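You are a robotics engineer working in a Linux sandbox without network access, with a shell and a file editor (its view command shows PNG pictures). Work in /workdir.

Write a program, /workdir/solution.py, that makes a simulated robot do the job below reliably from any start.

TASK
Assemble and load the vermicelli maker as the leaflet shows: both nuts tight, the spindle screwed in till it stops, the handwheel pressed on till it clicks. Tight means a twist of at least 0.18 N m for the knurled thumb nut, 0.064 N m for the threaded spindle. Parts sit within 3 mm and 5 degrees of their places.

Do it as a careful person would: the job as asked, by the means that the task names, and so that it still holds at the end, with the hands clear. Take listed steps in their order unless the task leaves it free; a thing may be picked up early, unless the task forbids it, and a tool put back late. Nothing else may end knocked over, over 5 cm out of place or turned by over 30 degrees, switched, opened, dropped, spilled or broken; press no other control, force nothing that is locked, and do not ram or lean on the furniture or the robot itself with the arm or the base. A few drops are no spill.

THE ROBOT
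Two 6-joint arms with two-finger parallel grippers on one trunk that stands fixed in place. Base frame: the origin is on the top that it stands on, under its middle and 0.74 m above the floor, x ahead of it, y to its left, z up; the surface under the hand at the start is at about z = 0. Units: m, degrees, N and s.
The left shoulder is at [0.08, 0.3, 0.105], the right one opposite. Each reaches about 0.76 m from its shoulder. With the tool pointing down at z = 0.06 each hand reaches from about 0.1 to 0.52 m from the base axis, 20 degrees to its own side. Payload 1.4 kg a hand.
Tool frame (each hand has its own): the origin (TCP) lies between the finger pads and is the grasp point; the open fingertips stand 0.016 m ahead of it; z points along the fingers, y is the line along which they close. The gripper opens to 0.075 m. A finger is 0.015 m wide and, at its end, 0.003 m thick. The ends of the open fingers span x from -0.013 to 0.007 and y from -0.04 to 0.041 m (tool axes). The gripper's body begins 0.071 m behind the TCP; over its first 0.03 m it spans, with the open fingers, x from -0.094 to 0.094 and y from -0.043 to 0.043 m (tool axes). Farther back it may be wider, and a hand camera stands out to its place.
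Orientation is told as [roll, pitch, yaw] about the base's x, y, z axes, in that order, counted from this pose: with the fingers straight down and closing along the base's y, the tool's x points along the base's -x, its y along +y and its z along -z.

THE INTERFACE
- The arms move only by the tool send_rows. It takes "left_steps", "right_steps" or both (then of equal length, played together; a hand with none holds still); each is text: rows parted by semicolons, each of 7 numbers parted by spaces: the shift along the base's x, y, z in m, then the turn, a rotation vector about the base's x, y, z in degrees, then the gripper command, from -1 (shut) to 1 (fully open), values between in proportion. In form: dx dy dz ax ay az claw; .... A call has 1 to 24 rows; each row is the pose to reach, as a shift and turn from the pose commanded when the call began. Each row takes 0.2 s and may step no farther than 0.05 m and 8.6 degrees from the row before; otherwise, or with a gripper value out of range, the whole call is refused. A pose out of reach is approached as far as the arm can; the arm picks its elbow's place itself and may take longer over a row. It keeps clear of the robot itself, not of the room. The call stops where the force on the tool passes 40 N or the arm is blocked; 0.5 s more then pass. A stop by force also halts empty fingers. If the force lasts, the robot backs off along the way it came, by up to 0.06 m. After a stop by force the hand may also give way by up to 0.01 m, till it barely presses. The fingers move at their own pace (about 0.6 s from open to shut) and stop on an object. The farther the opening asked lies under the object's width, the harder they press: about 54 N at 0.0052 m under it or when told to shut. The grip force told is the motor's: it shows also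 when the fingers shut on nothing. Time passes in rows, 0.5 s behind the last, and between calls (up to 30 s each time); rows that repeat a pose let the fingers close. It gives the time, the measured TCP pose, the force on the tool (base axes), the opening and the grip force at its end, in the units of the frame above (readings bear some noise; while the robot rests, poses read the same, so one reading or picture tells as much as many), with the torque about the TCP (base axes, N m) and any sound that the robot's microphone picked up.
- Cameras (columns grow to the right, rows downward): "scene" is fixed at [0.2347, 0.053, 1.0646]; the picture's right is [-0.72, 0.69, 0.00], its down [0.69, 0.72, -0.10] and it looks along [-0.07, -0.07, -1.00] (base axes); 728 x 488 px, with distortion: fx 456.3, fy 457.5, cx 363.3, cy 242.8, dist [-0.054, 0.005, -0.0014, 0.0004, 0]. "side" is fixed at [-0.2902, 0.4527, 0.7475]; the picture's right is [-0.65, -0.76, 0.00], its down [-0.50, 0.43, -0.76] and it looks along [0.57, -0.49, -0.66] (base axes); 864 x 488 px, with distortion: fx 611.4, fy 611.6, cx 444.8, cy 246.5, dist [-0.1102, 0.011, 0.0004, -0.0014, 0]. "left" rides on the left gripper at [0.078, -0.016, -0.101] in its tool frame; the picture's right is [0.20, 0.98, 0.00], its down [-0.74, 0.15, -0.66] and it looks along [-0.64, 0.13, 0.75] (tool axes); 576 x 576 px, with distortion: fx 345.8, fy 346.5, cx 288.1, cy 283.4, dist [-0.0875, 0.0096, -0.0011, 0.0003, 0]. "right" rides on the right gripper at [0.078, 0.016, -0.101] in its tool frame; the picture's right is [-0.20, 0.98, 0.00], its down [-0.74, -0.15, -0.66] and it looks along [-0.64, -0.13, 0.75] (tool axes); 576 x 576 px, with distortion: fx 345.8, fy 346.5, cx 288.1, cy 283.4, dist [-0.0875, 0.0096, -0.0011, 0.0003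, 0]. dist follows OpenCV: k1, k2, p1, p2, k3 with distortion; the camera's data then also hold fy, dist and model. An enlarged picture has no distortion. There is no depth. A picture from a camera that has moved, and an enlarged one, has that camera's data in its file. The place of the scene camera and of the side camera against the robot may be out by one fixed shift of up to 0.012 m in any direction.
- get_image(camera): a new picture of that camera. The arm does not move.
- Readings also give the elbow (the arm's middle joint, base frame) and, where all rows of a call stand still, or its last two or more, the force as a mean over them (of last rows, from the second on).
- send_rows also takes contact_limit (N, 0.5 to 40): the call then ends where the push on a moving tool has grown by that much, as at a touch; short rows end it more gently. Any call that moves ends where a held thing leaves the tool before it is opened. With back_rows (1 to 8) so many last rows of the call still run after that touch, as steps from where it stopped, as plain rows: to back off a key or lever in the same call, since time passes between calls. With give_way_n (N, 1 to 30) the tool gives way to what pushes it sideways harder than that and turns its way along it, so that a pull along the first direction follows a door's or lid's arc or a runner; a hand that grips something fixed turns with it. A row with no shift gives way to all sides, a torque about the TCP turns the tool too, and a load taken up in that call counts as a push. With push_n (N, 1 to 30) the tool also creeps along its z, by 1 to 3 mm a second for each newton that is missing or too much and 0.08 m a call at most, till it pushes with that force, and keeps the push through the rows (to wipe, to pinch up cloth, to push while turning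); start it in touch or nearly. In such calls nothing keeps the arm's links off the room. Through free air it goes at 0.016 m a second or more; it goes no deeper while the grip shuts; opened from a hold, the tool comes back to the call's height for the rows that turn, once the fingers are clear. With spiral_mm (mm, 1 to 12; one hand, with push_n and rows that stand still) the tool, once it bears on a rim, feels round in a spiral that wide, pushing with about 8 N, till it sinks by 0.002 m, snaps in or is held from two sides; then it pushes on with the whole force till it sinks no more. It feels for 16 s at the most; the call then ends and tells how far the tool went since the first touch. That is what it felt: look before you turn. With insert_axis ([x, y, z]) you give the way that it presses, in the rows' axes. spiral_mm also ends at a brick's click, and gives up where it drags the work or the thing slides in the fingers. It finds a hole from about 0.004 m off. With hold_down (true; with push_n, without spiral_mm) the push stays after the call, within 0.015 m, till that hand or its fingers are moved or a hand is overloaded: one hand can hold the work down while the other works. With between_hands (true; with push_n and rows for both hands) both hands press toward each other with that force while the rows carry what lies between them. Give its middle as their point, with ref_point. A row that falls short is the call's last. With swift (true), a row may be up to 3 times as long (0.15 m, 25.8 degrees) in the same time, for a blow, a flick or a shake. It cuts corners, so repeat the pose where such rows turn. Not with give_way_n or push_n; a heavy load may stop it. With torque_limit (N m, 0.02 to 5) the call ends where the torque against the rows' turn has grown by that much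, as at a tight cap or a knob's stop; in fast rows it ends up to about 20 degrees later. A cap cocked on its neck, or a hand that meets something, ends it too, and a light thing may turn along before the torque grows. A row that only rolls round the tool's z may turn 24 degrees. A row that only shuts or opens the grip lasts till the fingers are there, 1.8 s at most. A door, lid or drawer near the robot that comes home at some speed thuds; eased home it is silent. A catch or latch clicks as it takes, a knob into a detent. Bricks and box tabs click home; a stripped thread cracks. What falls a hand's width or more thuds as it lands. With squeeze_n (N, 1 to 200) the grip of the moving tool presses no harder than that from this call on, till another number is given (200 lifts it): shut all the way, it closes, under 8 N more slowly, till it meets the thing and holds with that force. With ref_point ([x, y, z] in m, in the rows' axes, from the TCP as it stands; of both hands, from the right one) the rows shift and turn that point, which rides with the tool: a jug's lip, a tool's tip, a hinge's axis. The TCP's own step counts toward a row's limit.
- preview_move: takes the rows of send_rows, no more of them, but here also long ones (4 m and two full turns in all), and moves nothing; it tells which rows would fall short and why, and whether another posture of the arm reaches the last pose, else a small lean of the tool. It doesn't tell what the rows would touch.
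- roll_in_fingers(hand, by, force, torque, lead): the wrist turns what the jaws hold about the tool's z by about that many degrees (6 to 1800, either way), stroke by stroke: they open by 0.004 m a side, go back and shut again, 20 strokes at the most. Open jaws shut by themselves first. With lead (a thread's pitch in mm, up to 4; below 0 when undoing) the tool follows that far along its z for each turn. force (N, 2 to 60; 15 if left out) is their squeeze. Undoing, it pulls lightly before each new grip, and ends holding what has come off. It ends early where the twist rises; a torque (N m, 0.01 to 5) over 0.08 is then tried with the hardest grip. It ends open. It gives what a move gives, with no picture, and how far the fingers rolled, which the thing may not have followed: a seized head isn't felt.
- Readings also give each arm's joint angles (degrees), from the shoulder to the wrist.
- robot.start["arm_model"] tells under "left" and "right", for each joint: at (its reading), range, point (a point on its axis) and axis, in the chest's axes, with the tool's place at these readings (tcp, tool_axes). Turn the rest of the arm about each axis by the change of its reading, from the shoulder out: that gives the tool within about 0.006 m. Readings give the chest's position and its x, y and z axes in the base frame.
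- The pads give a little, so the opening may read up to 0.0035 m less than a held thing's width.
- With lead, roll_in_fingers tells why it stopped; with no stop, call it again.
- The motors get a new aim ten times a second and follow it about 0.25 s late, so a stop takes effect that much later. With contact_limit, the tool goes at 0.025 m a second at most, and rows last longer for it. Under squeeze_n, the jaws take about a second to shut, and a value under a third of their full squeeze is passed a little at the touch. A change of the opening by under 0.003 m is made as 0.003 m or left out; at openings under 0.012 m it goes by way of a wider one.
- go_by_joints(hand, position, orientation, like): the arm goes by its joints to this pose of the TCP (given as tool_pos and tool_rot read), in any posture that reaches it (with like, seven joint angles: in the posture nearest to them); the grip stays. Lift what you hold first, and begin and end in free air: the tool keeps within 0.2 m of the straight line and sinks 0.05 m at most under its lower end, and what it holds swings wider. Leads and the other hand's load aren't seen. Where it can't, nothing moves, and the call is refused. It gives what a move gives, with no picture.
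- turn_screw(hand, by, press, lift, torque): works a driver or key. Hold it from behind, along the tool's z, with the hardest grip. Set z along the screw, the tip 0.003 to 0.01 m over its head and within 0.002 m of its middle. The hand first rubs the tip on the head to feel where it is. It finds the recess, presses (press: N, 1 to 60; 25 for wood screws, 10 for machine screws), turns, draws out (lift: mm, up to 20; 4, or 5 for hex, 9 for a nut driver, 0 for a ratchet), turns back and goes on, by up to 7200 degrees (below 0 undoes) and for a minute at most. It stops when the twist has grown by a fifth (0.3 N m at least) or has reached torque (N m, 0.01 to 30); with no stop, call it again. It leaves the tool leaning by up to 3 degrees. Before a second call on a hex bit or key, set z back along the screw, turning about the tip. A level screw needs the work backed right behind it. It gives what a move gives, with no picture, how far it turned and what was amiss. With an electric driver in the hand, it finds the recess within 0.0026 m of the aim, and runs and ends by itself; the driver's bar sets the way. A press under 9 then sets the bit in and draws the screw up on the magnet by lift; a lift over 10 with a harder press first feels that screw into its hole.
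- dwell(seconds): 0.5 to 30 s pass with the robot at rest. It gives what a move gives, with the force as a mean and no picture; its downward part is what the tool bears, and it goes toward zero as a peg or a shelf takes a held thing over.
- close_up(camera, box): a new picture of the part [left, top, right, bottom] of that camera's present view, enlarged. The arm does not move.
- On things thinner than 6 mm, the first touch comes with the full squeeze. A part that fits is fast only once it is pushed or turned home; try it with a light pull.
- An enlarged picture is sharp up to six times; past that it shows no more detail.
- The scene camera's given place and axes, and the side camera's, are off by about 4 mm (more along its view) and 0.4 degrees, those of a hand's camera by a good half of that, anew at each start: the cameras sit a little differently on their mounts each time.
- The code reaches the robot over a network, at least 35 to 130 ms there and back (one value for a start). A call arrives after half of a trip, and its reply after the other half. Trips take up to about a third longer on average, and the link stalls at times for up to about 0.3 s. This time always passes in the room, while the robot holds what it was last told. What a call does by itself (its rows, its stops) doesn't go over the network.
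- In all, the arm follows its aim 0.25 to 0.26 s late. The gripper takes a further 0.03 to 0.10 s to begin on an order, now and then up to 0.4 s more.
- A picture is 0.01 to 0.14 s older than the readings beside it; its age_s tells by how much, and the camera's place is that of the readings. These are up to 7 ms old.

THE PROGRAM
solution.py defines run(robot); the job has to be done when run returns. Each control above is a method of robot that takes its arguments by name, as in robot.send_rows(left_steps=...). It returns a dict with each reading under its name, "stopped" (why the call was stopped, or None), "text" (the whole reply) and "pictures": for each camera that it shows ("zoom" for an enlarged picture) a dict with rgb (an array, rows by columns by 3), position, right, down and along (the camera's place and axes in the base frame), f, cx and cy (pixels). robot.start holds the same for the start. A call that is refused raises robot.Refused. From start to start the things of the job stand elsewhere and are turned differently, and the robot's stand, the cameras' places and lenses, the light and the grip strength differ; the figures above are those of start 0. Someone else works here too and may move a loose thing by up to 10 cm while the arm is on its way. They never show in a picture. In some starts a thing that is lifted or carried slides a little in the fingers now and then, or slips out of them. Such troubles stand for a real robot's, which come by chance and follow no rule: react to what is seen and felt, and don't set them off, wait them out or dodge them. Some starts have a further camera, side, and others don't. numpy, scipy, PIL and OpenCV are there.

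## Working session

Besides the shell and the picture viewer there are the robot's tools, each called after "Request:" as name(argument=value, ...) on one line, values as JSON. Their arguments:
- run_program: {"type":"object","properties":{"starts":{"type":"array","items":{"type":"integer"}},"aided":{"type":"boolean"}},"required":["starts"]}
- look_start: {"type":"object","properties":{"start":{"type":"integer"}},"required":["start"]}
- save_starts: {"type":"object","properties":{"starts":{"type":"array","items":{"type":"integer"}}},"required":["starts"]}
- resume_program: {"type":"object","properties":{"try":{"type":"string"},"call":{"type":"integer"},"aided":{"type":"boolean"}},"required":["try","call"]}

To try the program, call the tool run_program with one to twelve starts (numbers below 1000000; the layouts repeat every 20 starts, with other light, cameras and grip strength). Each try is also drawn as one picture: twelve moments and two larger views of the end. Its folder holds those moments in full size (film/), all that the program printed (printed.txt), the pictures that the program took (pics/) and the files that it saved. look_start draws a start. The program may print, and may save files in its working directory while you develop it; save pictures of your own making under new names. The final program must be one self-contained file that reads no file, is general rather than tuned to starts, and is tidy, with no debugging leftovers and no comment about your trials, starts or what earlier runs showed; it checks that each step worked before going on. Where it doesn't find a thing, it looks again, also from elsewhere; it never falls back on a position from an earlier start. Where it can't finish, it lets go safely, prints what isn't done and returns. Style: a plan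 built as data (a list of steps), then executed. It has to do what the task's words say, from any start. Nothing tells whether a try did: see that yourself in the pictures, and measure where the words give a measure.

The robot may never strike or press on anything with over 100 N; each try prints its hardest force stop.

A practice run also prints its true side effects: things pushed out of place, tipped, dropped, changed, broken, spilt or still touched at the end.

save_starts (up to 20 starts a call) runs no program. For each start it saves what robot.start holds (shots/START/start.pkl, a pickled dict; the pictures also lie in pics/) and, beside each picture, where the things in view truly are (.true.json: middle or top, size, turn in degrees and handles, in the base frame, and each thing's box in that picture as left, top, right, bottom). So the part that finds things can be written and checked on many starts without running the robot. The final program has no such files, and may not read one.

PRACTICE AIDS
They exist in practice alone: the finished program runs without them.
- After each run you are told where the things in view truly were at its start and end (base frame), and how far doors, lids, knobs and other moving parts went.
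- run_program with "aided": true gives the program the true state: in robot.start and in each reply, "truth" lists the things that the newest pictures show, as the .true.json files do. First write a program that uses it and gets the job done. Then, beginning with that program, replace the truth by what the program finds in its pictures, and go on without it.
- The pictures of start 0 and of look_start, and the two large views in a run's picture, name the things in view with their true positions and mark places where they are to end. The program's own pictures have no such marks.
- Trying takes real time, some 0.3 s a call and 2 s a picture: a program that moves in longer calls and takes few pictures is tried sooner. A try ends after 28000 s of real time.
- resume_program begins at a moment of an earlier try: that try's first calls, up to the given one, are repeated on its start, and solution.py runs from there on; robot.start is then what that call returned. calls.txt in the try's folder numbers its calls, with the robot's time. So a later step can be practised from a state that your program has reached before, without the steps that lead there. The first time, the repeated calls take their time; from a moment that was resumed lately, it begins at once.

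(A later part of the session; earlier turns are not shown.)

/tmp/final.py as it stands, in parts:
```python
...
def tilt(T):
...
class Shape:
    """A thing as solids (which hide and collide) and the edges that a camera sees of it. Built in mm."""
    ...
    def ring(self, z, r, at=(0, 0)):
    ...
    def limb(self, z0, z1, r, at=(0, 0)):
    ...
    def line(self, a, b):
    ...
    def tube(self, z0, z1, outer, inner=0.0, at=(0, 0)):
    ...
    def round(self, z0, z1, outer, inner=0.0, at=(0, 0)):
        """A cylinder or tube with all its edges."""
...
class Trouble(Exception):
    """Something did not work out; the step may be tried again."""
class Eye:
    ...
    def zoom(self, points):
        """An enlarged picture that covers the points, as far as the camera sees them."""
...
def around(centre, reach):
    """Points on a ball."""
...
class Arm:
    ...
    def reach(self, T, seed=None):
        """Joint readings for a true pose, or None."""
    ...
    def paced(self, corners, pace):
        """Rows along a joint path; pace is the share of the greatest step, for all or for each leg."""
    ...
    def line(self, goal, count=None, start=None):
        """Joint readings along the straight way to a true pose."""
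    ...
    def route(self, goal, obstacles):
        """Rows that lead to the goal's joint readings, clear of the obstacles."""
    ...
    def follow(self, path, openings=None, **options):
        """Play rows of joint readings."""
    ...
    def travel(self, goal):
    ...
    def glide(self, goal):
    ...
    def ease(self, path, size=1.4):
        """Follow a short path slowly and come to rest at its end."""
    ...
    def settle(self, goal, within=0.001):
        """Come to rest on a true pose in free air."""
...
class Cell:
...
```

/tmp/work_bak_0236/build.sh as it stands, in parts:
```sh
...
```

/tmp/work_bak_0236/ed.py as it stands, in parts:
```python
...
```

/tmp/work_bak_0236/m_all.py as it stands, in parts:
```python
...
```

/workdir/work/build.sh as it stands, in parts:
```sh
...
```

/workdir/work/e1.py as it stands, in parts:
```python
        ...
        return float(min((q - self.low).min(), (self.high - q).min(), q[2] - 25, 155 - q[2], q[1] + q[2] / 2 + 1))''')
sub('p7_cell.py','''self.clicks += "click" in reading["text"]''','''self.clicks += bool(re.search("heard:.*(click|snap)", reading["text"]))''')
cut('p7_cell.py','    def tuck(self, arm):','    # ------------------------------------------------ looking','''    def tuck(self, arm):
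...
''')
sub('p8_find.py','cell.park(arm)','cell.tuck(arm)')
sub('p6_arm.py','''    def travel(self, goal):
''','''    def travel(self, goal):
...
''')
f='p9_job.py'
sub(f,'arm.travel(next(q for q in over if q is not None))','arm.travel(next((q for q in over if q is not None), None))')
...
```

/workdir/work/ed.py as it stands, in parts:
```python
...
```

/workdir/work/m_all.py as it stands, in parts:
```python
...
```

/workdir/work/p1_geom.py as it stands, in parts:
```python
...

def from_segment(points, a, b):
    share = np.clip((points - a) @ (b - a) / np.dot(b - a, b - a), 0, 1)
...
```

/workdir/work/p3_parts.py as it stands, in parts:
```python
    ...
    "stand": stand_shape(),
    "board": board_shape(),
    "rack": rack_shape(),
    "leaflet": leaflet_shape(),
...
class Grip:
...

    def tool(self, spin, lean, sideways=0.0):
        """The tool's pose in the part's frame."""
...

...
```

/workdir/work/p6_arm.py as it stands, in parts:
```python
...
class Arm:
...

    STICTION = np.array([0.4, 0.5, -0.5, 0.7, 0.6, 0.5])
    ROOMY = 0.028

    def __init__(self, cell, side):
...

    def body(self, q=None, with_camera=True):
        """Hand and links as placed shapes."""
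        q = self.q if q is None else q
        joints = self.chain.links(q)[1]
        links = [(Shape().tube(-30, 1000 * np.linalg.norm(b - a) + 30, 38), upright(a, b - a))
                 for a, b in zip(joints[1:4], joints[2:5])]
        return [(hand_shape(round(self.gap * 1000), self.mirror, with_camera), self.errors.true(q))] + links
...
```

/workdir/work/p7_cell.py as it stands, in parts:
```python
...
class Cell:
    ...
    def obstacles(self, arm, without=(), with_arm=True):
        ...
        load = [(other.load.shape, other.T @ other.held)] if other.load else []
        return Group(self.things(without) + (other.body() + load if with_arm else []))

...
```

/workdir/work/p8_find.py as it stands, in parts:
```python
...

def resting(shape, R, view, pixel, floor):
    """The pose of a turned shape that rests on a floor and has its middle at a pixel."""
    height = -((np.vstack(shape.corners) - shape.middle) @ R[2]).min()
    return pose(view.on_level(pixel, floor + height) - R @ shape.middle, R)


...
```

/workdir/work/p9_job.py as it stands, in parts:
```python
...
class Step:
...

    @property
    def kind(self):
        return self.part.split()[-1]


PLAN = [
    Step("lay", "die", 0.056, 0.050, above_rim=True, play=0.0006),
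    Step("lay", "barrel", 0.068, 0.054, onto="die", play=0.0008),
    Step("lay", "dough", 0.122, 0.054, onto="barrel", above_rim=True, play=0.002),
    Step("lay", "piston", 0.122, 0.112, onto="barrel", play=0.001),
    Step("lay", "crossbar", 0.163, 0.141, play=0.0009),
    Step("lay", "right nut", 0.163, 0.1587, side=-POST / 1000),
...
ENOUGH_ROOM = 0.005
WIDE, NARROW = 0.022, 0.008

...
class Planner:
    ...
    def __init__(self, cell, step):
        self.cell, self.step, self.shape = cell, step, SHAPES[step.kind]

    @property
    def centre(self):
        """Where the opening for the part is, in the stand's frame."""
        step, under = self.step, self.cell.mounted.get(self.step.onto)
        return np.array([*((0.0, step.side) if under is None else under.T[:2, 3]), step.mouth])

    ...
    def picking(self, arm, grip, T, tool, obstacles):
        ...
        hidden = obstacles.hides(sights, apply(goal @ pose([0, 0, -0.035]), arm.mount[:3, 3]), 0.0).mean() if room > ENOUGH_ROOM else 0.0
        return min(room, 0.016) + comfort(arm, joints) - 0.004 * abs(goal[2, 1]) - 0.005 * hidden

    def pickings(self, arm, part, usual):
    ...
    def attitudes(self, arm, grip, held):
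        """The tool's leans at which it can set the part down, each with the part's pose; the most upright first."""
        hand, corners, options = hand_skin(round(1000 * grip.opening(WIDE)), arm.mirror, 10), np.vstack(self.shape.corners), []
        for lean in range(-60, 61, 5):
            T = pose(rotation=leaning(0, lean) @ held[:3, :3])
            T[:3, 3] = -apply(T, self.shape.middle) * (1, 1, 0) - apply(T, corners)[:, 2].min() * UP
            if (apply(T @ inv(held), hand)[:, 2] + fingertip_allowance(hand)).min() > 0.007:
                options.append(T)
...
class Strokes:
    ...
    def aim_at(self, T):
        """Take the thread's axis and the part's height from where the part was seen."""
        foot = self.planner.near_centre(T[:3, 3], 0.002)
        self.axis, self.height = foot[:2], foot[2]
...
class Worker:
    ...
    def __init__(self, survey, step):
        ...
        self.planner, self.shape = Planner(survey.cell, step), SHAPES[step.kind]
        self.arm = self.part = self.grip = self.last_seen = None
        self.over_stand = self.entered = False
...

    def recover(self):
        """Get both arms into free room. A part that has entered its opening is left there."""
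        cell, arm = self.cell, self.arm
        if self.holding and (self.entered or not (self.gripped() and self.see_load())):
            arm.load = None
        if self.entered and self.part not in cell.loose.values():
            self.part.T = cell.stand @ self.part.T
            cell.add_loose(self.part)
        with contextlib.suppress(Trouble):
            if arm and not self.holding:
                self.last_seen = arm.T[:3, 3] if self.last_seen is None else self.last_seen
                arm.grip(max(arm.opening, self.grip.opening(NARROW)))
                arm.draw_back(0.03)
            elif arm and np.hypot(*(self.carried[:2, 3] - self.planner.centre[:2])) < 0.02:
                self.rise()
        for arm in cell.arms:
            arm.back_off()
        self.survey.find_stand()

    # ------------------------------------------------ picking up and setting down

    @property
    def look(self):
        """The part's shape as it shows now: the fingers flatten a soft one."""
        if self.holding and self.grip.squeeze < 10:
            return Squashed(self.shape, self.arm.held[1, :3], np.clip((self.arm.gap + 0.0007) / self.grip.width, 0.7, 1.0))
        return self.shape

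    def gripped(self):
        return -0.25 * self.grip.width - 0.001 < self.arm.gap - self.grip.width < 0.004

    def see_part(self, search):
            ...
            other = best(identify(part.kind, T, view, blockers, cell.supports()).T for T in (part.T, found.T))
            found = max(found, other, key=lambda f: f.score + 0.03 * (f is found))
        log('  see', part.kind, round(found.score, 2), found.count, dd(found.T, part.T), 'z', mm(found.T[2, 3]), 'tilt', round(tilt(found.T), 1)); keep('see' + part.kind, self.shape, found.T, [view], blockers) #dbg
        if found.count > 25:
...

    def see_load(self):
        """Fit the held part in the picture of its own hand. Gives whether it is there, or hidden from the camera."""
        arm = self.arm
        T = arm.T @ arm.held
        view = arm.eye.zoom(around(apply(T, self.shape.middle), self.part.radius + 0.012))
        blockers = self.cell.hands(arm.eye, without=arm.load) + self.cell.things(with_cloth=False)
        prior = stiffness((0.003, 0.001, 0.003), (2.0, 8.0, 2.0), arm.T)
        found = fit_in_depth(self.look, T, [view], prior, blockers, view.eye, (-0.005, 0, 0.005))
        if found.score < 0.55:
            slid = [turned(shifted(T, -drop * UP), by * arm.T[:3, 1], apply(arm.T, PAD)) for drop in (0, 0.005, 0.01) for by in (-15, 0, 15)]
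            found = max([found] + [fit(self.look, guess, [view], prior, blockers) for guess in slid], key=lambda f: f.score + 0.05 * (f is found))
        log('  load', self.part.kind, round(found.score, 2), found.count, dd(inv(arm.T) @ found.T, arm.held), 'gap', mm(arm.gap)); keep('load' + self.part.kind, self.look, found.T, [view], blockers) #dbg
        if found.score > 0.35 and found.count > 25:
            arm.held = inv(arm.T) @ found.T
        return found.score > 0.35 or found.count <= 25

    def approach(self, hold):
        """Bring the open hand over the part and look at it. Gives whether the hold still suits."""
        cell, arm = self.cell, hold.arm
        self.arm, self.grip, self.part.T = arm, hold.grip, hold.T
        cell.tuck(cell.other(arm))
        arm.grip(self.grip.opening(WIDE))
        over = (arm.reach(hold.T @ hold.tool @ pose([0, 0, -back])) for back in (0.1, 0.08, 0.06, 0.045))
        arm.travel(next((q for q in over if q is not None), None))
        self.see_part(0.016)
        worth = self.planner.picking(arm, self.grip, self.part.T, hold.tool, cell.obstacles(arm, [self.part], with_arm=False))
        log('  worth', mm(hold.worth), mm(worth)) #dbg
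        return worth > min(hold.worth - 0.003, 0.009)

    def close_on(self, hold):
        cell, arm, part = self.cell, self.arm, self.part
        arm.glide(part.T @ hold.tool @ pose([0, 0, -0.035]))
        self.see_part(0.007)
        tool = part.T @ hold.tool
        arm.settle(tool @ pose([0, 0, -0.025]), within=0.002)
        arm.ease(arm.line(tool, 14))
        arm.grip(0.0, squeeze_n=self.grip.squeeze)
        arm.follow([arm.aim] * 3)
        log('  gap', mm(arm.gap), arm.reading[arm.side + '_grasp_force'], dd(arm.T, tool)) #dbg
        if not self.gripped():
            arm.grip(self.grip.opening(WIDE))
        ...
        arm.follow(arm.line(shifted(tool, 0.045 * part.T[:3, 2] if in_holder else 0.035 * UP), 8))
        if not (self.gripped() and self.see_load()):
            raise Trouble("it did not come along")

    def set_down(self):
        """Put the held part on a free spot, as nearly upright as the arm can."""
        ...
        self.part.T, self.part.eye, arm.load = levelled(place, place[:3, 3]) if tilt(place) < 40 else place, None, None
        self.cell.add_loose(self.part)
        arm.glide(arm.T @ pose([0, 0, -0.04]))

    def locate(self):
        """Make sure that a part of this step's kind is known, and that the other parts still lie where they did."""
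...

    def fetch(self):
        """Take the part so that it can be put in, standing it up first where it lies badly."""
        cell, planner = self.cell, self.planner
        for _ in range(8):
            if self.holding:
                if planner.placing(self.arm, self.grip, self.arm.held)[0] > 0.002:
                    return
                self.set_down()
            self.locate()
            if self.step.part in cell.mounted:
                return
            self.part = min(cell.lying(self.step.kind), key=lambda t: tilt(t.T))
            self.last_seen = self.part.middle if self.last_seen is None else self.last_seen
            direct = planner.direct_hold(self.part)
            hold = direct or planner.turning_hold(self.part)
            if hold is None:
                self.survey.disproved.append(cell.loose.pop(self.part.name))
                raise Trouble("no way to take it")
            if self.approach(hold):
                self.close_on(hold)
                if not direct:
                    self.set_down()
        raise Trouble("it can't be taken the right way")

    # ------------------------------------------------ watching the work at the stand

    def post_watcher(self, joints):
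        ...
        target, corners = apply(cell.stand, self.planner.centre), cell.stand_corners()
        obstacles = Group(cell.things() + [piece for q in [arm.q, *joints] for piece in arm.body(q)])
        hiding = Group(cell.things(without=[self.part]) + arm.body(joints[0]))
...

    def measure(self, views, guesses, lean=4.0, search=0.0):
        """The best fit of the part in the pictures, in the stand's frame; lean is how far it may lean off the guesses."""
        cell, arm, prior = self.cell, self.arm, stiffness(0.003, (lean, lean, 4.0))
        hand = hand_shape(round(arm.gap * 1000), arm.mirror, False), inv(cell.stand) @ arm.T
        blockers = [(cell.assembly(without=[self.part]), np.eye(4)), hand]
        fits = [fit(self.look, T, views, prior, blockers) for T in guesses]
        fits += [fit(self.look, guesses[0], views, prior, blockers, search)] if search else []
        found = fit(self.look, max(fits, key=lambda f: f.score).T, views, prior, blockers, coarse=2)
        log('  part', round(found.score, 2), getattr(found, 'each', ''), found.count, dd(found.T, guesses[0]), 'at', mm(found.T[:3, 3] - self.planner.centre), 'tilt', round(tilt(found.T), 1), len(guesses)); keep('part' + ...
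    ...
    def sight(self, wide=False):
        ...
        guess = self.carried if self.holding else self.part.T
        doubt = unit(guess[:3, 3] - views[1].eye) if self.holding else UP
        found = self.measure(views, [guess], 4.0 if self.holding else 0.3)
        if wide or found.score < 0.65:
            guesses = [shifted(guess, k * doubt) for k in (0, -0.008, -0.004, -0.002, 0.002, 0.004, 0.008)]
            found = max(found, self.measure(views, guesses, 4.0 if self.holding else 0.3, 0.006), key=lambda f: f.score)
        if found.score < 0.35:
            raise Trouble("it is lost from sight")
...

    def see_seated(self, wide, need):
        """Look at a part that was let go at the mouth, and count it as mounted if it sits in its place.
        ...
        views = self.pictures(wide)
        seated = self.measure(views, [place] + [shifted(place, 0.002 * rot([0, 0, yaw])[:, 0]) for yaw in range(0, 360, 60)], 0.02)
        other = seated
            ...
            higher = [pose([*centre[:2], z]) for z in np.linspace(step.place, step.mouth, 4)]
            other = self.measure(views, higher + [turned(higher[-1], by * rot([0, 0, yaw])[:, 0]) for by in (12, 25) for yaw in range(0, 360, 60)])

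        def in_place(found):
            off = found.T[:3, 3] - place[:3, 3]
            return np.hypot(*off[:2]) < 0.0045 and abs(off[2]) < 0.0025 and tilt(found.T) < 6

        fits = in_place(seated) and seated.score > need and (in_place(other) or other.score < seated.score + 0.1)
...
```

View /workdir/work/a.png

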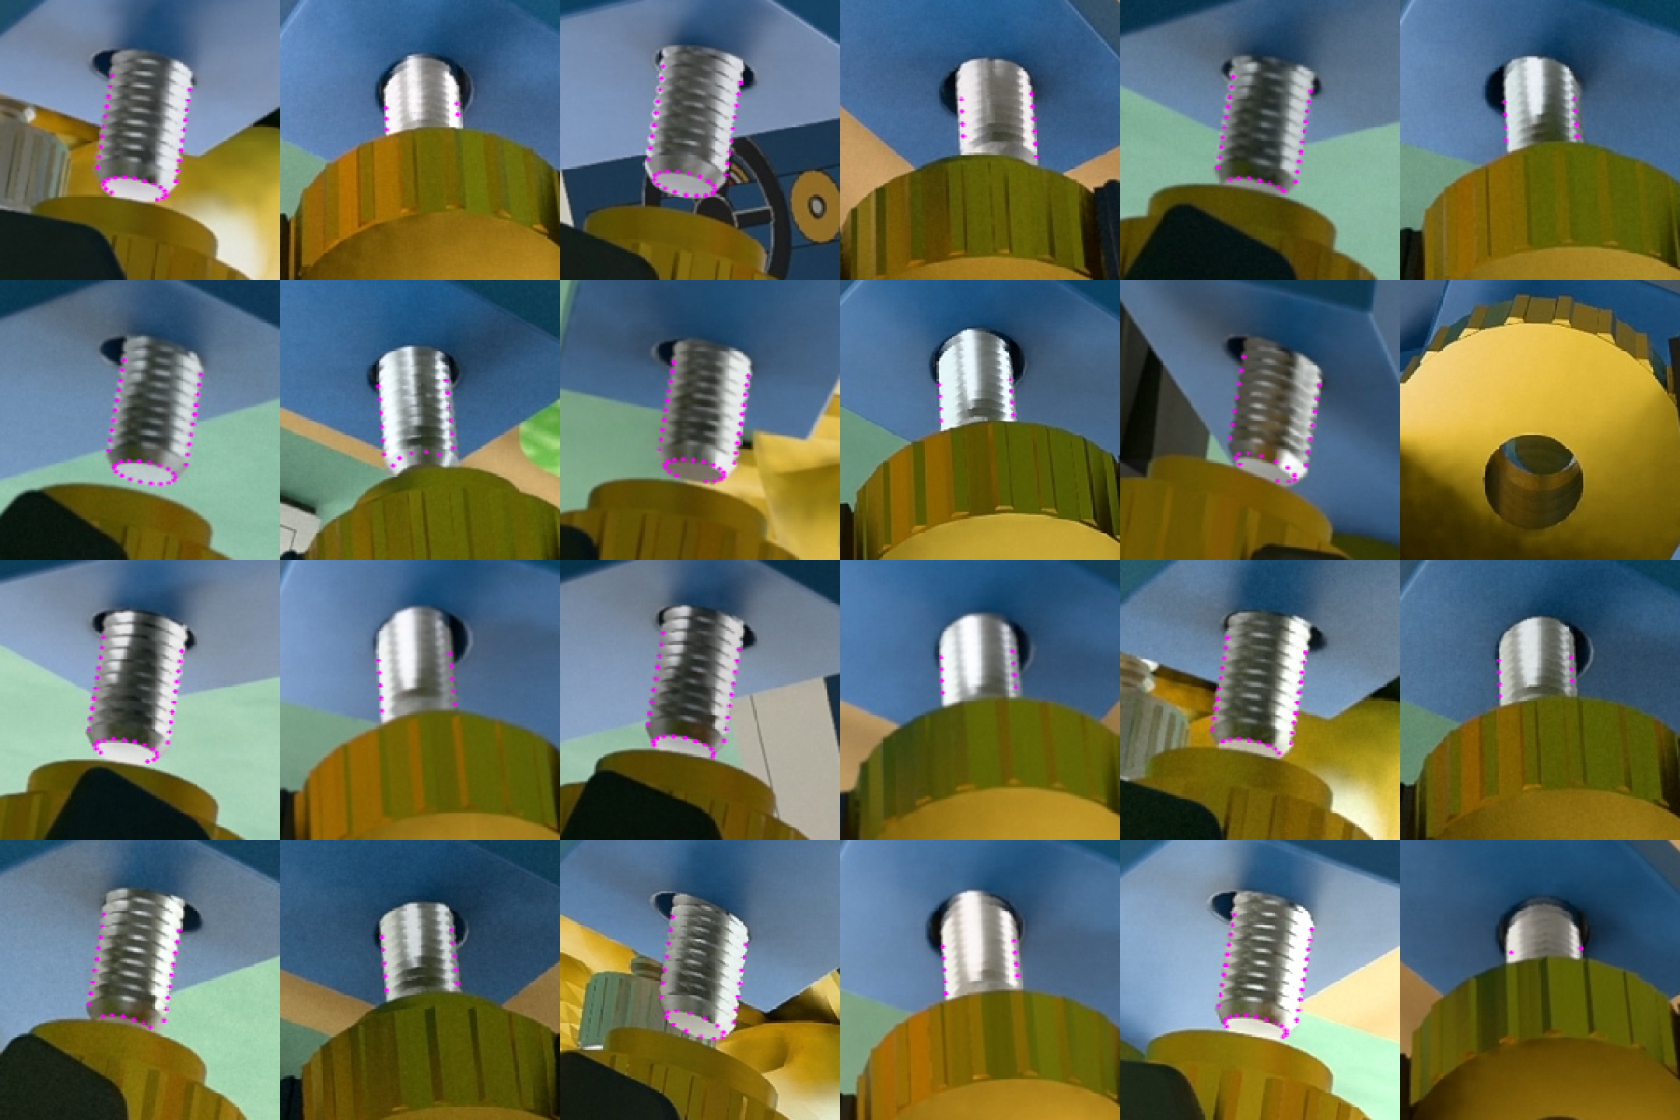

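```bash
cd /workdir/work; mkdir -p /tmp/work_bak_026 && cp p[0-9]_*.py /tmp/work_bak_026/; python3 - <<'E'
from ed import *
# ---- shapes
sub('p3_parts.py','''    "board": board_shape(),
''','''    "stud": Shape().tube(141, 162, 3.8).limb(151.5, 162, 3.8).ring(163, 3),
    "board": board_shape(),
''')
sub('p3_parts.py','''    def tool(self, spin, lean, sideways=0.0):''','''    @property
    def light(self):
        return self.squeeze < 10

    def tool(self, spin, lean, sideways=0.0):''')
sub('p1_geom.py','''def from_segment(''','''def scattered(T, by):
    """T, and T shifted by so much to six sides."""
    return [T] + [shifted(T, by * rot([0, 0, yaw])[:, 0]) for yaw in range(0, 360, 60)]


def from_segment(''')
# ---- arms keep farther apart
sub('p6_arm.py','''    def body(self, q=None, with_camera=True):
        """Hand and links as placed shapes."""
        q = self.q if q is None else q
        joints = self.chain.links(q)[1]
        links = [(Shape().tube(-30, 1000 * np.linalg.norm(b - a) + 30, 38), upright(a, b - a))
''','''    def body(self, q=None, with_camera=True, berth=0):
        """Hand and links as placed shapes, the links with a berth (mm) round them."""
        q = self.q if q is None else q
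        joints = self.chain.links(q)[1]
        links = [(Shape().tube(-30 - berth, 1000 * np.linalg.norm(b - a) + 30 + berth, 38 + berth), upright(a, b - a))
''')
sub('p6_arm.py','''    ROOMY = 0.028
''','''    ROOMY, BERTH = 0.028, 16
''')
sub('p7_cell.py','(other.body() + load if with_arm else [])','(other.body(berth=Arm.BERTH) + load if with_arm else [])')
sub('p9_job.py','for piece in arm.body(q)])','for piece in arm.body(q, berth=Arm.BERTH)])')
# ---- stud
sub('p9_job.py','0.163, 0.141, play=0.0009','0.163, 0.141, play=0.0013')
sub('p9_job.py','''        self.cell, self.step, self.shape = cell, step, SHAPES[step.kind]

''','''        self.cell, self.step, self.shape = cell, step, SHAPES[step.kind]
        self.axis = (0.0, step.side)

''')
sub('p9_job.py','''        step, under = self.step, self.cell.mounted.get(self.step.onto)
        return np.array([*((0.0, step.side) if under is None else under.T[:2, 3]), step.mouth])''','''        under = self.cell.mounted.get(self.step.onto)
        return np.array([*(self.axis if under is None else under.T[:2, 3]), self.step.mouth])''')
sub('p9_job.py','foot = self.planner.near_centre(T[:3, 3], 0.002)','foot = self.planner.near_centre(T[:3, 3], 0.0028)')
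sub('p9_job.py','''        if self.holding:
            arm.held = inv(arm.T) @ self.cell.stand @ found.T
        self.part.T''','''        if self.holding:
            arm.held = inv(arm.T) @ self.cell.stand @ found.T
        if self.holding and self.step.side and wide:
            self.see_stud(views, found.T)
        self.part.T''')
sub('p9_job.py','''    def see_seated(self, wide, need):''','''    def see_stud(self, views, T):
        """Measure the stud under a part that hovers at T: the crossbar, which fills the pictures, has play on it."""
        blockers, prior = [self.hand, (self.shape, T)], stiffness((0.0015, 0.0015, 0.0005), 0.02)
        guesses = scattered(pose([0, self.step.side, 0]), 0.0012)
        found = max((fit(SHAPES["stud"], guess, views, prior, blockers, coarse=2) for guess in guesses), key=lambda f: f.score)
        log('  stud', round(found.score, 2), found.count, dd(found.T, guesses[0])[:3]) #dbg
        if found.score > 0.6 and found.count > 15:
            self.planner.axis = found.T[:2, 3]

    def see_seated(self, wide, need):''')
sub('p9_job.py','''    def measure(self, views, guesses, lean=4.0, search=0.0):
        """The best fit of the part in the pictures, in the stand's frame; lean is how far it may lean off the guesses."""
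        cell, arm, prior = self.cell, self.arm, stiffness(0.003, (lean, lean, 4.0))
        hand = hand_shape(round(arm.gap * 1000), arm.mirror, False), inv(cell.stand) @ arm.T
        blockers = [(cell.assembly(without=[self.part]), np.eye(4)), hand]
        fits = [fit(self.look, T, views, prior, blockers) for T in guesses]
        fits += [fit(self.look, guesses[0], views, prior, blockers, search)] if search else []
''','''    @property
    def hand(self):
        """The working hand as a placed shape in the stand's frame."""
        return hand_shape(round(self.arm.gap * 1000), self.arm.mirror, False), inv(self.cell.stand) @ self.arm.T

    def measure(self, views, guesses, lean=4.0, search=0.0):
        """The best fit of the part in the pictures, in the stand's frame; lean is how far it may lean off the guesses."""
        prior = stiffness(max(0.003, search), (lean, lean, 4.0))
        blockers = [(self.cell.assembly(without=[self.part]), np.eye(4)), self.hand]
        fits = [fit(self.look, T, views, prior, blockers, search) for T in guesses]
''')
sub('p9_job.py','''            found = max(found, self.measure(views, guesses, 4.0 if self.holding else 0.3, 0.006), key=lambda f: f.score)
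''','''            others = self.measure(views, guesses, lean), self.measure(views, [guess], lean, 0.006)
            found = max(found, *others, key=lambda f: f.score)
''')
sub('p9_job.py','''        doubt = unit(guess[:3, 3] - views[1].eye) if self.holding else UP
        found = self.measure(views, [guess], 4.0 if self.holding else 0.3)
''','''        doubt, lean = (unit(guess[:3, 3] - views[1].eye), 4.0) if self.holding else (UP, 0.3)
        found = self.measure(views, [guess], lean)
''')
sub('p9_job.py','''self.measure(views, [place] + [shifted(place, 0.002 * rot([0, 0, yaw])[:, 0]) for yaw in range(0, 360, 60)], 0.02)''','''self.measure(views, scattered(place, 0.002), 0.02)''')
sub('p9_job.py','''for by in (12, 25) for yaw in range(0, 360, 60)])

''','''for by in (12, 25) for yaw in range(0, 360, 60)])
        if other.score < 0.55:
            fallen = [lying_on(self.shape, R, centre) for R in attitudes(step.kind, (0, 45, 90, 180))]
            other = max(other, self.measure(views, fallen, 8.0, 0.014), key=lambda f: f.score)

''')
sub('p8_find.py','''def resting(shape, R, view, pixel, floor):
    """The pose of a turned shape that rests on a floor and has its middle at a pixel."""
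    height = -((np.vstack(shape.corners) - shape.middle) @ R[2]).min()
    return pose(view.on_level(pixel, floor + height) - R @ shape.middle, R)
''','''def lying_on(shape, R, spot):
    """The pose of a turned shape that rests on a level spot."""
    height = -((np.vstack(shape.corners) - shape.middle) @ R[2]).min()
    return pose(spot + height * UP - R @ shape.middle, R)


def resting(shape, R, view, pixel, floor):
    """The pose of a turned shape that rests on a floor and has its middle at a pixel."""
    T = lying_on(shape, R, floor * UP)
    middle = apply(T, shape.middle)
    return shifted(T, view.on_level(pixel, middle[2]) - middle)
''')
sub('p9_job.py','''        hand, corners, options = hand_skin(round(1000 * grip.opening(WIDE)), arm.mirror, 10), np.vstack(self.shape.corners), []
        for lean in range(-60, 61, 5):
            T = pose(rotation=leaning(0, lean) @ held[:3, :3])
            T[:3, 3] = -apply(T, self.shape.middle) * (1, 1, 0) - apply(T, corners)[:, 2].min() * UP
''','''        hand, options = hand_skin(round(1000 * grip.opening(WIDE)), arm.mirror, 10), []
        for lean in range(-60, 61, 5):
            T = lying_on(self.shape, leaning(0, lean) @ held[:3, :3], np.zeros(3))
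''')
E
cat > t_load.py <<'E'
from dev import *
import time
def wide(shape,look,T,armT,view,blockers,drops=(0,.006,.012),step=15,search=.008):
    prior = stiffness((0.003, 0.001, 0.003), (2.0, 8.0, 2.0), armT)
    slid=[turned(T@pose([0,0,-drop]),by*armT[:3,1],apply(armT,PAD)) for drop in drops for by in range(-90,91,step)]
    F=[fit(look,g,[view],prior,blockers,search) for g in slid]
    F.sort(key=lambda f:-f.score)
    return [fit(look,f.T,[view],prior,blockers,coarse=2) for f in F[:3]]
ims=[]
for run,n,k in (('026_start81',190,0),('026_start86',184,0),('025_start70',626,4),('025_start63',229,0)):
    D=load(glob.glob(f'/workdir/runs/{run}/fits/{n:04d}*load*.pkl')[0]); V=views_of(D)[0]; B=D['blockers']; armT=B[k][1]
    for kw in (dict(),dict(search=0),dict(step=20,drops=(0,.01))):
        t=time.time(); R=wide(None,D['shape'],D['T'],armT,V,B,**kw)
        print(run,n,kw,f'{time.time()-t:.1f}s',[(round(f.score,2),f.count,mm(apply(inv(f.T)@armT,PAD)).tolist(),round(angle(f.T[:3,2],D['T'][:3,2]))) for f in R])
        ims.append(draw(V,[(D['shape'],R[0].T)],B))
sheet(ims,'a.png',6,300)
E
python3 t_load.py
```

```text
026_start81 190 {} 5.5s [(0.72, np.int64(276), [-7.4, 0.2, 42.5], 44), (0.72, np.int64(276), [-7.4, 0.2, 42.5], 44), (0.72, np.int64(276), [-7.4, 0.2, 42.5], 44)]
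026_start81 190 {'search': 0} 3.2s [(0.72, np.int64(276), [-7.4, 0.2, 42.5], 44), (0.24, np.int64(179), [-3.8, -0.0, 39.8], 10), (0.29, np.int64(170), [-3.8, 0.0, 43.2], 10)]
026_start81 190 {'step': 20, 'drops': (0, 0.01)} 3.0s [(0.72, np.int64(276), [-7.4, 0.2, 42.5], 44), (0.39, np.int64(208), [-4.0, -0.1, 43.4], 12), (0.39, np.int64(266), [-2.0, 1.2, 48.9], 50)]
026_start86 184 {} 6.2s [(0.71, np.int64(262), [3.1, -0.2, 60.7], 2), (0.71, np.int64(262), [3.1, -0.2, 60.7], 2), (0.36, np.int64(233), [-4.2, 0.0, 65.2], 36)]
026_start86 184 {'search': 0} 4.3s [(0.71, np.int64(262), [3.1, -0.2, 60.7], 2), (0.32, np.int64(257), [2.9, -0.2, 52.4], 1), (0.3, np.int64(252), [2.5, -0.2, 47.6], 0)]
026_start86 184 {'step': 20, 'drops': (0, 0.01)} 2.8s [(0.42, np.int64(287), [9.4, 0.2, 57.6], 8), (0.71, np.int64(261), [3.1, -0.1, 60.7], 2), (0.36, np.int64(233), [-4.2, 0.0, 65.2], 36)]
025_start70 626 {} 3.8s [(0.7, np.int64(263), [-0.9, -0.1, 14.2], 3), (0.7, np.int64(263), [-0.9, -0.1, 14.2], 3), (0.26, np.int64(163), [-0.1, -0.4, 15.2], 60)]
025_start70 626 {'search': 0} 2.6s [(0.7, np.int64(263), [-0.9, -0.1, 14.2], 3), (0.27, np.int64(162), [-0.3, -0.4, 15.4], 61), (0.24, np.int64(287), [-0.8, -0.4, 21.5], 18)]
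025_start70 626 {'step': 20, 'drops': (0, 0.01)} 1.6s [(0.7, np.int64(263), [-0.9, -0.1, 14.2], 3), (0.29, np.int64(261), [-3.4, 0.4, 13.2], 11), (0.24, np.int64(152), [-3.2, -0.2, 19.7], 69)]
025_start63 229 {} 4.5s [(0.53, np.int64(269), [2.6, 0.2, 48.1], 0), (0.53, np.int64(269), [2.6, 0.2, 48.1], 0), (0.46, np.int64(325), [9.7, 0.3, 40.3], 17)]
025_start63 229 {'search': 0} 2.7s [(0.53, np.int64(269), [2.6, 0.2, 48.1], 0), (0.31, np.int64(271), [4.6, 0.6, 51.3], 2), (0.25, np.int64(228), [3.2, 1.1, 58.2], 74)]
025_start63 229 {'step': 20, 'drops': (0, 0.01)} 1.7s [(0.46, np.int64(325), [9.7, 0.3, 40.3], 17), (0.42, np.int64(283), [-0.2, -0.3, 47.8], 7), (0.37, np.int64(256), [4.6, 0.5, 48.8], 7)]
```

```bash
cd /workdir/work; python3 - <<'E'
from ed import *
f='p9_job.py'
cut(f,'    def recover(self):','    # ------------------------------------------------ picking up','''    def recover(self):
        """Get both arms into free room. A part that has entered its opening is left there."""
        cell, arm = self.cell, self.arm
        if self.holding and (self.entered or arm.gap < EMPTY):
            arm.load = None
        if self.holding:
            self.see_load()
        if self.entered and self.part not in cell.loose.values():
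            self.part.T = cell.stand @ self.part.T
            cell.add_loose(self.part)
        if arm:
            with contextlib.suppress(Trouble):
                cell.other(arm).back_off()
            with contextlib.suppress(Trouble):
                self.withdraw()
        for arm in cell.arms:
            with contextlib.suppress(Trouble):
                arm.back_off()
        self.survey.find_stand()

    def withdraw(self):
        """Draw the empty hand back from the part, or the held part up from the mouth."""
        arm = self.arm
        if not self.holding:
            self.last_seen = arm.T[:3, 3] if self.last_seen is None else self.last_seen
            arm.grip(max(arm.opening, self.grip.opening(NARROW)))
            arm.draw_back(0.03)
        elif np.hypot(*(self.carried[:2, 3] - self.planner.centre[:2])) < 0.02:
            self.rise()

''')
sub(f,'WIDE, NARROW = 0.022, 0.008','WIDE, NARROW, EMPTY = 0.022, 0.008, 0.0012')
sub(f,'if self.holding and self.grip.squeeze < 10:','if self.holding and self.grip.light:')
sub(f,'''            found = max(found, other, key=lambda f: f.score + 0.03 * (f is found))
''','''            found = other if other.score > max(found.score + 0.03, 0.65 if angle(other.T[:3, 2], part.T[:3, 2]) > 20 else 0) else found
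''')
cut(f,'    def see_load(self):','    def set_down(self):','''    def see_load(self):
        """Fit the held part in the picture of its own hand. Gives whether it was found there, or is hidden from the camera."""
        arm = self.arm
        T = arm.T @ arm.held
        view = arm.eye.zoom(around(apply(T, self.shape.middle), self.part.radius + 0.012))
        blockers = self.cell.hands(arm.eye, without=arm.load) + self.cell.things(with_cloth=False)
        prior = stiffness((0.003, 0.001, 0.003), (2.0, 8.0, 2.0), arm.T)
        found = fit_in_depth(self.look, T, [view], prior, blockers, view.eye, (-0.005, 0, 0.005))
        if found.score < 0.6 and found.count > 25:
            slid = [fit(self.look, turned(T @ pose([0, 0, -drop]), by * arm.T[:3, 1], apply(arm.T, PAD)), [view], prior, blockers, 0.008)
                    for drop in (0, 0.006, 0.012) for by in range(-90, 91, 15)]
            found = max([found] + [f for f in slid if f.count > 0.6 * found.count], key=lambda f: f.score + 0.08 * (f is found))
        log('  load', self.part.kind, round(found.score, 2), found.count, dd(inv(arm.T) @ found.T, arm.held), 'gap', mm(arm.gap)); keep('load' + self.part.kind, self.look, found.T, [view], blockers) #dbg
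        if found.score > 0.4 and found.count > 25:
            arm.held = inv(arm.T) @ found.T
        return found.score > 0.4 or found.count <= 25

    def sits_well(self):
        """Whether the part is in the fingers much as it was taken."""
        if self.arm.gap < EMPTY:
            raise Trouble("it slipped out of the fingers")
        seen = self.see_load()
        slid = apply(inv(self.arm.held), PAD)[2] - self.grip.pads
        swung = angle(self.arm.held[:3, 2], self.hold.tool[2, :3])
        log('  sits', mm(slid), round(swung)) #dbg
        return seen and self.gripped() and slid < 0.009 and swung < 15

    def suits(self, search, allowance):
        """Look at the lying part. Gives whether the hold still suits it, with so much less room than planned."""
        self.see_part(search)
        obstacles = self.cell.obstacles(self.arm, [self.part], with_arm=False)
        worth = self.planner.picking(self.arm, self.grip, self.part.T, self.hold.tool, obstacles)
        log('  worth', mm(self.hold.worth), mm(worth)) #dbg
        return worth > min(self.hold.worth, 0.012) - allowance

    def take(self, hold):
        """Go to the part, look at it from far and near, and pick it up unless it needs another hold."""
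        cell, arm, part = self.cell, hold.arm, self.part
        self.hold, self.arm, self.grip, part.T = hold, arm, hold.grip, hold.T
        cell.tuck(cell.other(arm))
        arm.grip(self.grip.opening(WIDE))
        over = (arm.reach(hold.T @ hold.tool @ pose([0, 0, -back])) for back in (0.1, 0.08, 0.06, 0.045))
        arm.travel(next((q for q in over if q is not None), None))
        if self.suits(0.016, 0.003):
            arm.glide(part.T @ hold.tool @ pose([0, 0, -0.035]))
            if self.suits(0.007, 0.007):
                self.pick_up(part.T @ hold.tool)

    def pick_up(self, tool):
        arm, part, grip = self.arm, self.part, self.grip
        arm.settle(tool @ pose([0, 0, -0.025]), within=0.002)
        arm.ease(arm.line(tool, 14))
        for more in (0.0, 1.0, 2.0):
            arm.grip(0.0, squeeze_n=grip.squeeze + more)
            arm.follow([arm.aim] * 3)
            log('  gap', mm(arm.gap), arm.reading[arm.side + '_grasp_force'], dd(arm.T, tool)) #dbg
            if not grip.light or arm.gap < 0.86 * grip.width:
                break
        if not self.gripped():
            arm.grip(grip.opening(WIDE))
            arm.glide(tool @ pose([0, 0, -0.04]))
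            raise Trouble("the fingers missed it")
        arm.load, arm.held, self.last_seen = self.cell.loose.pop(part.name), inv(self.hold.tool), None
        in_holder = part.kind == "spindle" and tilt(part.T) < 20
        arm.follow(arm.line(shifted(tool, 0.045 * part.T[:3, 2] if in_holder else 0.035 * UP), 8))

''')
sub(f,'self.arm = self.part = self.grip = self.last_seen = None','self.arm = self.part = self.hold = self.grip = self.last_seen = None')
sub(f,'''        self.cell.add_loose(self.part)
        arm.glide(arm.T @ pose([0, 0, -0.04]))
''','''        self.cell.add_loose(self.part)
        self.over_stand = False
        arm.glide(arm.T @ pose([0, 0, -0.04]))
''')
cut(f,'    def fetch(self):','    # ------------------------------------------------ watching','''    def fetch(self):
        """Take the part so that it can be put in. One that lies badly, or slides in the fingers, is first stood up."""
        cell, planner, direct = self.cell, self.planner, True
        for _ in range(8):
            if self.holding:
                if self.sits_well() and direct and planner.placing(self.arm, self.grip, self.arm.held)[0] > 0.002:
                    return
                self.set_down()
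            self.locate()
            if self.step.part in cell.mounted:
                return
            self.part = min(cell.lying(self.step.kind), key=lambda t: tilt(t.T))
            self.last_seen = self.part.middle if self.last_seen is None else self.last_seen
            direct = planner.direct_hold(self.part)
            hold = direct or planner.turning_hold(self.part)
            if hold is None:
                self.survey.disproved.append(cell.loose.pop(self.part.name))
                raise Trouble("no way to take it")
            self.take(hold)
        raise Trouble("it can't be taken the right way")

''')
sub(f,'''        if not (self.gripped() and self.see_load()):
            raise Trouble("it was lost on the way")''','''        if not self.sits_well():
            raise Trouble("it has slid in the fingers")''')
sub(f,'''        return min(room, 0.016) + comfort(arm, joints) - 0.004 * abs(goal[2, 1]) - 0.005 * hidden
''','''        lever = abs(np.cross(apply(T, self.shape.middle) - apply(goal, PAD), UP) @ goal[:3, 1]) if grip.light else 0.0
        return min(room, 0.016) + comfort(arm, joints) - 0.004 * abs(goal[2, 1]) - 0.005 * hidden - 0.8 * lever
''')
E
V= timeout 500 python3 t_plan.py 1 2 9 15 2>&1 | cut -c1-200
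```

```text
1 35s die l5 16/10 | bar l20 18/18 | dou(90) TURN [('left', 0.033, 50, np.float64(15.2), 5, array([340.9, 202.2,   9.6]))] 14s | pis l15 18/16 | cro TURN [('right', 0.011, 0, np.float64(12.2), 0, arra
2 33s die l10 16/8 | bar l20 17/18 | dou(90) l70 8/9 13s | pis l25 18/16 | cro r25 16/17 | nut r30 10/18 | ~100@45/130@20 | nut r30 12/18 | ~130@40/130@25 | spi r30 18/18 | ~100@45/120@45 | han r40 18
9 36s die l-0 17/11 | bar l10 17/18 | dou(90) l-80 14/13 | pis l30 14/15 | cro r25 17/17 | nut r20 12/18 | ~130@30/130@30 | nut r25 6/17 10s | ~130@20/120@40 | spi r35 18/18 | ~120@45/110@40 | han r40
15 40s die l5 16/10 | bar l20 18/18 | dou(90) l-70 14/12 12s | pis l15 18/16 | cro r20 12/16 | nut r20 12/18 | ~130@40/130@25 | nut(28) r-20 13/13 | ~130@25/130@40 | spi r30 18/18 | ~120@45/120@45 | h
```

```bash
cd /workdir/runs; grep -l "left the tool" */log.txt; for d in 025_* 026_*; do grep -H "TROUBLE" $d/log.txt | cut -c1-120 | sed 's/.log.txt:/ /' | head -4; done | grep -v "start81\|start88"; grep -v "  review\|found \|  hold\|  wide\|  near" 026_start92/log.txt | awk '/STEP press/{f=1} f' | cut -c1-170 | head -32; sed -n 588,598p 026_start92/calls.txt
```

```text
014_start6/log.txt
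025_start63/log.txt
025_start64/log.txt
026_start92/log.txt
025_start61 [227 405s] TROUBLE it is not in its place
025_start61 [261 444s] TROUBLE it is not where it was
025_start61 [294 471s] TROUBLE it is not where it was
025_start61 [347 528s] TROUBLE no way to take it
025_start62 [67 94s] TROUBLE it is not where it was
025_start62 [215 377s] TROUBLE the left arm was stopped: out of reach
025_start62 [264 474s] TROUBLE it is not in its place
025_start63 [135 229s] TROUBLE the left arm was stopped: stopped in row 4 (left hand): the held thing left the t
025_start64 [364 669s] TROUBLE it does not go in
025_start64 [464 906s] TROUBLE the right arm was stopped: stopped in row 15 (right hand): the held thing left th
025_start64 [489 948s] TROUBLE the right arm was stopped: stopped in row 14 (right hand): the held thing left th
025_start64 [514 988s] TROUBLE the right arm was stopped: stopped in row 13 (right hand): the held thing left th
025_start67 [125 200s] TROUBLE it is not where it was
025_start67 [233 378s] TROUBLE it is not where it was
025_start69 [214 401s] TROUBLE it is not where it was
025_start69 [341 616s] TROUBLE it did not come along
025_start70 [443 862s] TROUBLE it can't be taken the right way
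025_start70 [594 1224s] TROUBLE the fingers missed it
025_start75 [194 340s] TROUBLE no free way for the left arm
025_start75 [195 340s] TROUBLE the left hand can't reach that far
025_start75 [196 340s] TROUBLE the left hand can't reach that far
025_start75 [197 340s] TROUBLE the left hand can't reach that far
026_start80 [69 116s] TROUBLE the left hand can't reach that far
026_start80 [95 157s] TROUBLE it is not where it was
026_start86 [184 364s] TROUBLE it did not come along
026_start86 [364 686s] TROUBLE it is not where it was
026_start86 [581 1219s] TROUBLE it does not go in
026_start91 [164 286s] TROUBLE it is not where it was
026_start92 [596 1492s] TROUBLE the right arm was stopped: stopped in row 7 (right hand): the held thing left th
[582 1453s] STEP press handwheel
[586 1466s]   see handwheel 0.67 231 [-0.3  0.5  0.3  0.6 -0.3 -0. ] z 8.4 tilt 0.3
[586 1466s]   worth 16.8 16.8
[588 1469s]   see handwheel 0.62 228 [ 0.5  0.8  0.3  0.  -0.1 -0. ] z 8.6 tilt 0.3
[593 1486s]   gap 22.7 58.8 [ 1.3  0.9  1.9  0.1 -0.3 -0. ]
[595 1488s]   load handwheel 0.64 206 [ 2.4  0.   0.9  0.   0.4 -0. ] gap 22.7
[595 1488s]   route right 0.02 4 20.0
[596 1492s]   robot: stopped in row 7 (right hand): the held thing left the tool; the commanded pose is now the measured one
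press the handwheel: the right arm was stopped: stopped in row 7 (right hand): the held thing left the tool; the commanded pose is now the measured one
[596 1492s] TROUBLE the right arm was stopped: stopped in row 7 (right hand): the held thing left the tool; the commanded pose is now the measured one
[609 1507s]   stand 0.79 [ 2.  -1.7  0.5 -0.1 -0.7 -0.1]
[618 1531s]   part 0.15 [0.15, 0.15] 461 [ 1.8  0.3 -1.8  0.  -0.  -0. ] at [  1.8   0.3 -15.8] tilt 0.0 7
[618 1531s]   part 0.15 [0.12, 0.17] 459 [ 1.3 -0.7 -0.8 -0.5 -1.9  0. ] at [  1.3  -0.7 -14.8] tilt 2.0 16
[629 1548s]   option handwheel 0.87 223 [ 220.4 -210.    21.1] 1 1.1
[633 1563s]   see handwheel 0.68 232 [-1.2  0.8  0.8  0.4 -0.2 -0. ] z 8.9 tilt 0.4
[633 1563s]   worth 16.7 16.7
[635 1566s]   see handwheel 0.61 229 [ 1.8 -0.2 -0.3 -0.1 -0.2 -0. ] z 8.6 tilt 0.1
[639 1579s]   gap 22.7 59.2 [ 0.2 -0.2 -0.4 -0.1 -0.1 -0.2]
[641 1581s]   load handwheel 0.64 199 [-0.4 -0.1 -0.3  0.2  0.  -0.1] gap 22.7
[641 1581s]   route right 0.02 4 20.0
[643 1592s]   route left 0.02 4 20.0
[646 1601s]   load handwheel 0.66 197 [ 0.   0.1 -0.2 -0.2 -0.2  0.1] gap 22.7
[650 1601s]   part 0.66 [0.67, 0.64] 378 [ 0.4  0.8 -0.7  0.2  0.1 -0. ] at [-0.9 -0.9 14.8] tilt 0.4 1
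[650 1601s]   part 0.66 [0.67, 0.64] 378 [ 0.4  0.8 -0.7  0.2  0.1 -0. ] at [-0.9 -0.9 14.8] tilt 0.4 7
[654 1614s]   part 0.66 [0.68, 0.65] 377 [-0.   0.  -0.  -0.1  0.1 -0. ] at [ 0.7 -0.4  4.6] tilt 0.2 1
[655 1619s]   lowered [-0.2  0.1 -1.6 -0.5  0.5 -0.1] [-0.2, 0.9, -0.7]
[657 1619s]   part 0.64 [0.66, 0.62] 374 [-0.1 -0.2  0.1  0.  -0.1  0. ] at [-0.4 -0.3 -5.4] tilt 0.6 1
[657 1619s]   part 0.64 [0.66, 0.62] 374 [-0.1 -0.2  0.1  0.  -0.1  0. ] at [-0.4 -0.3 -5.4] tilt 0.6 7
[658 1624s]   press 3.0 220.9 [0.9, 0.8, 1.4] [0.0, -0.02, 0.03] 15.8 [-0.4 -0.4  0.1 -0.9  0.5 -0. ]
[659 1626s]   press 7.125 218.4 [0.7, 1.5, 5.3] [0.08, -0.04, -0.02] 14.5 [-0.1 -0.5  0.1 -0.9  0.2 -0. ]
[660 1629s]   press 11.25 217.7 [0.7, 0.9, 10.6] [0.0, 0.05, -0.01] 12.9 [ 0.  -1.2  0.  -0.4 -0.2 -0. ]
[661 1632s]   press 15.375 215.5 [0.9, -0.8, 12.6] [-0.01, -0.09, -0.01] 10.9 [-0.8 -1.7  0.1 -0.8  0.1 -0. ]
588 1468.7 s close_up
589 1473.8 s send_rows
590 1478.1 s send_rows
591 1483.2 s send_rows
592 1484.4 s send_rows
593 1485.7 s send_rows
594 1487.9 s send_rows
595 1488.0 s close_up
596 1491.5 s send_rows
597 1492.8 s send_rows
598 1494.7 s send_rows
```

```bash
cd /workdir/work; cat > m_drop.py <<'E'
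def drop_test(robot):
    """Practice only: let go of each part on the way, then recover it until it is held ready to be put in."""
    cell = Cell(robot); survey = Survey(cell); survey.begin()
    rng = np.random.default_rng(int(1e6 * abs(robot.start['left_tool_pos'][2] + robot.start['right_tool_pos'][0] + robot.start['right_tool_pos'][2])))
    for n, k in enumerate(rng.permutation([0, 1, 2, 3, 4, 5, 9, 11]).tolist()):
        if DBG['clock'] > 1900: break
        step = PLAN[k]; w = Worker(survey, step); w.ATTEMPTS = 4; state = dict(dropped=False)
        log('STEP', step.action, step.part); save(cell, survey, f'before_{n}')
        def act():
            w.fetch()
            arm = w.arm
            if step.part in cell.mounted: log('  MOUNTED'); return
            if state['dropped']:
                log('RECOVERED', step.part); w.set_down(); return
            state['dropped'] = True
            w.hover = inv(cell.stand) @ w.planner.placing(arm, w.grip, arm.held)[1]
            cell.tuck(cell.other(arm)); w.over_stand = True
            rows = arm.route(arm.reach(cell.stand @ w.hover), cell.obstacles(arm)); m = max(int(len(rows) * rng.uniform(.1, .6)), 1)
            rows = arm.paced([arm.aim] + rows[:m + 3], 1.08); m = max(len(rows) - 3, 0)
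            arm.follow(rows, [0.0] * m + [w.grip.opening(0.005)] * (len(rows) - m))
            log('DROPPED', step.part, mm((arm.T @ arm.held)[:3, 3]), 'tilt', round(tilt(arm.T @ arm.held))); arm.load = None
            raise Trouble('dropped for practice')
        setattr(w, step.action, act)
        try: w.carry_out()
        except Trouble as t:
            log('FAILED', step.part, t); finish(cell, w)
run = quiet(drop_test)
E
./build.sh m_all.py; timeout 500 python3 mock.py 8 2>&1 | tail -8 & timeout 500 python3 mock.py 11 2>&1 | tail -8; wait
```

```text
built
STEP screw right nut
STEP lay left nut
STEP screw left nut
STEP lay spindle
STEP screw spindle
STEP press handwheel
the vermicelli maker is assembled and loaded
sim time 915 cpu 108
STEP screw right nut
STEP lay left nut
STEP screw left nut
STEP lay spindle
STEP screw spindle
STEP press handwheel
the vermicelli maker is assembled and loaded
sim time 917 cpu 117
```

```bash
cd /workdir/work; ./build.sh m_drop.py
```

```text
built
```

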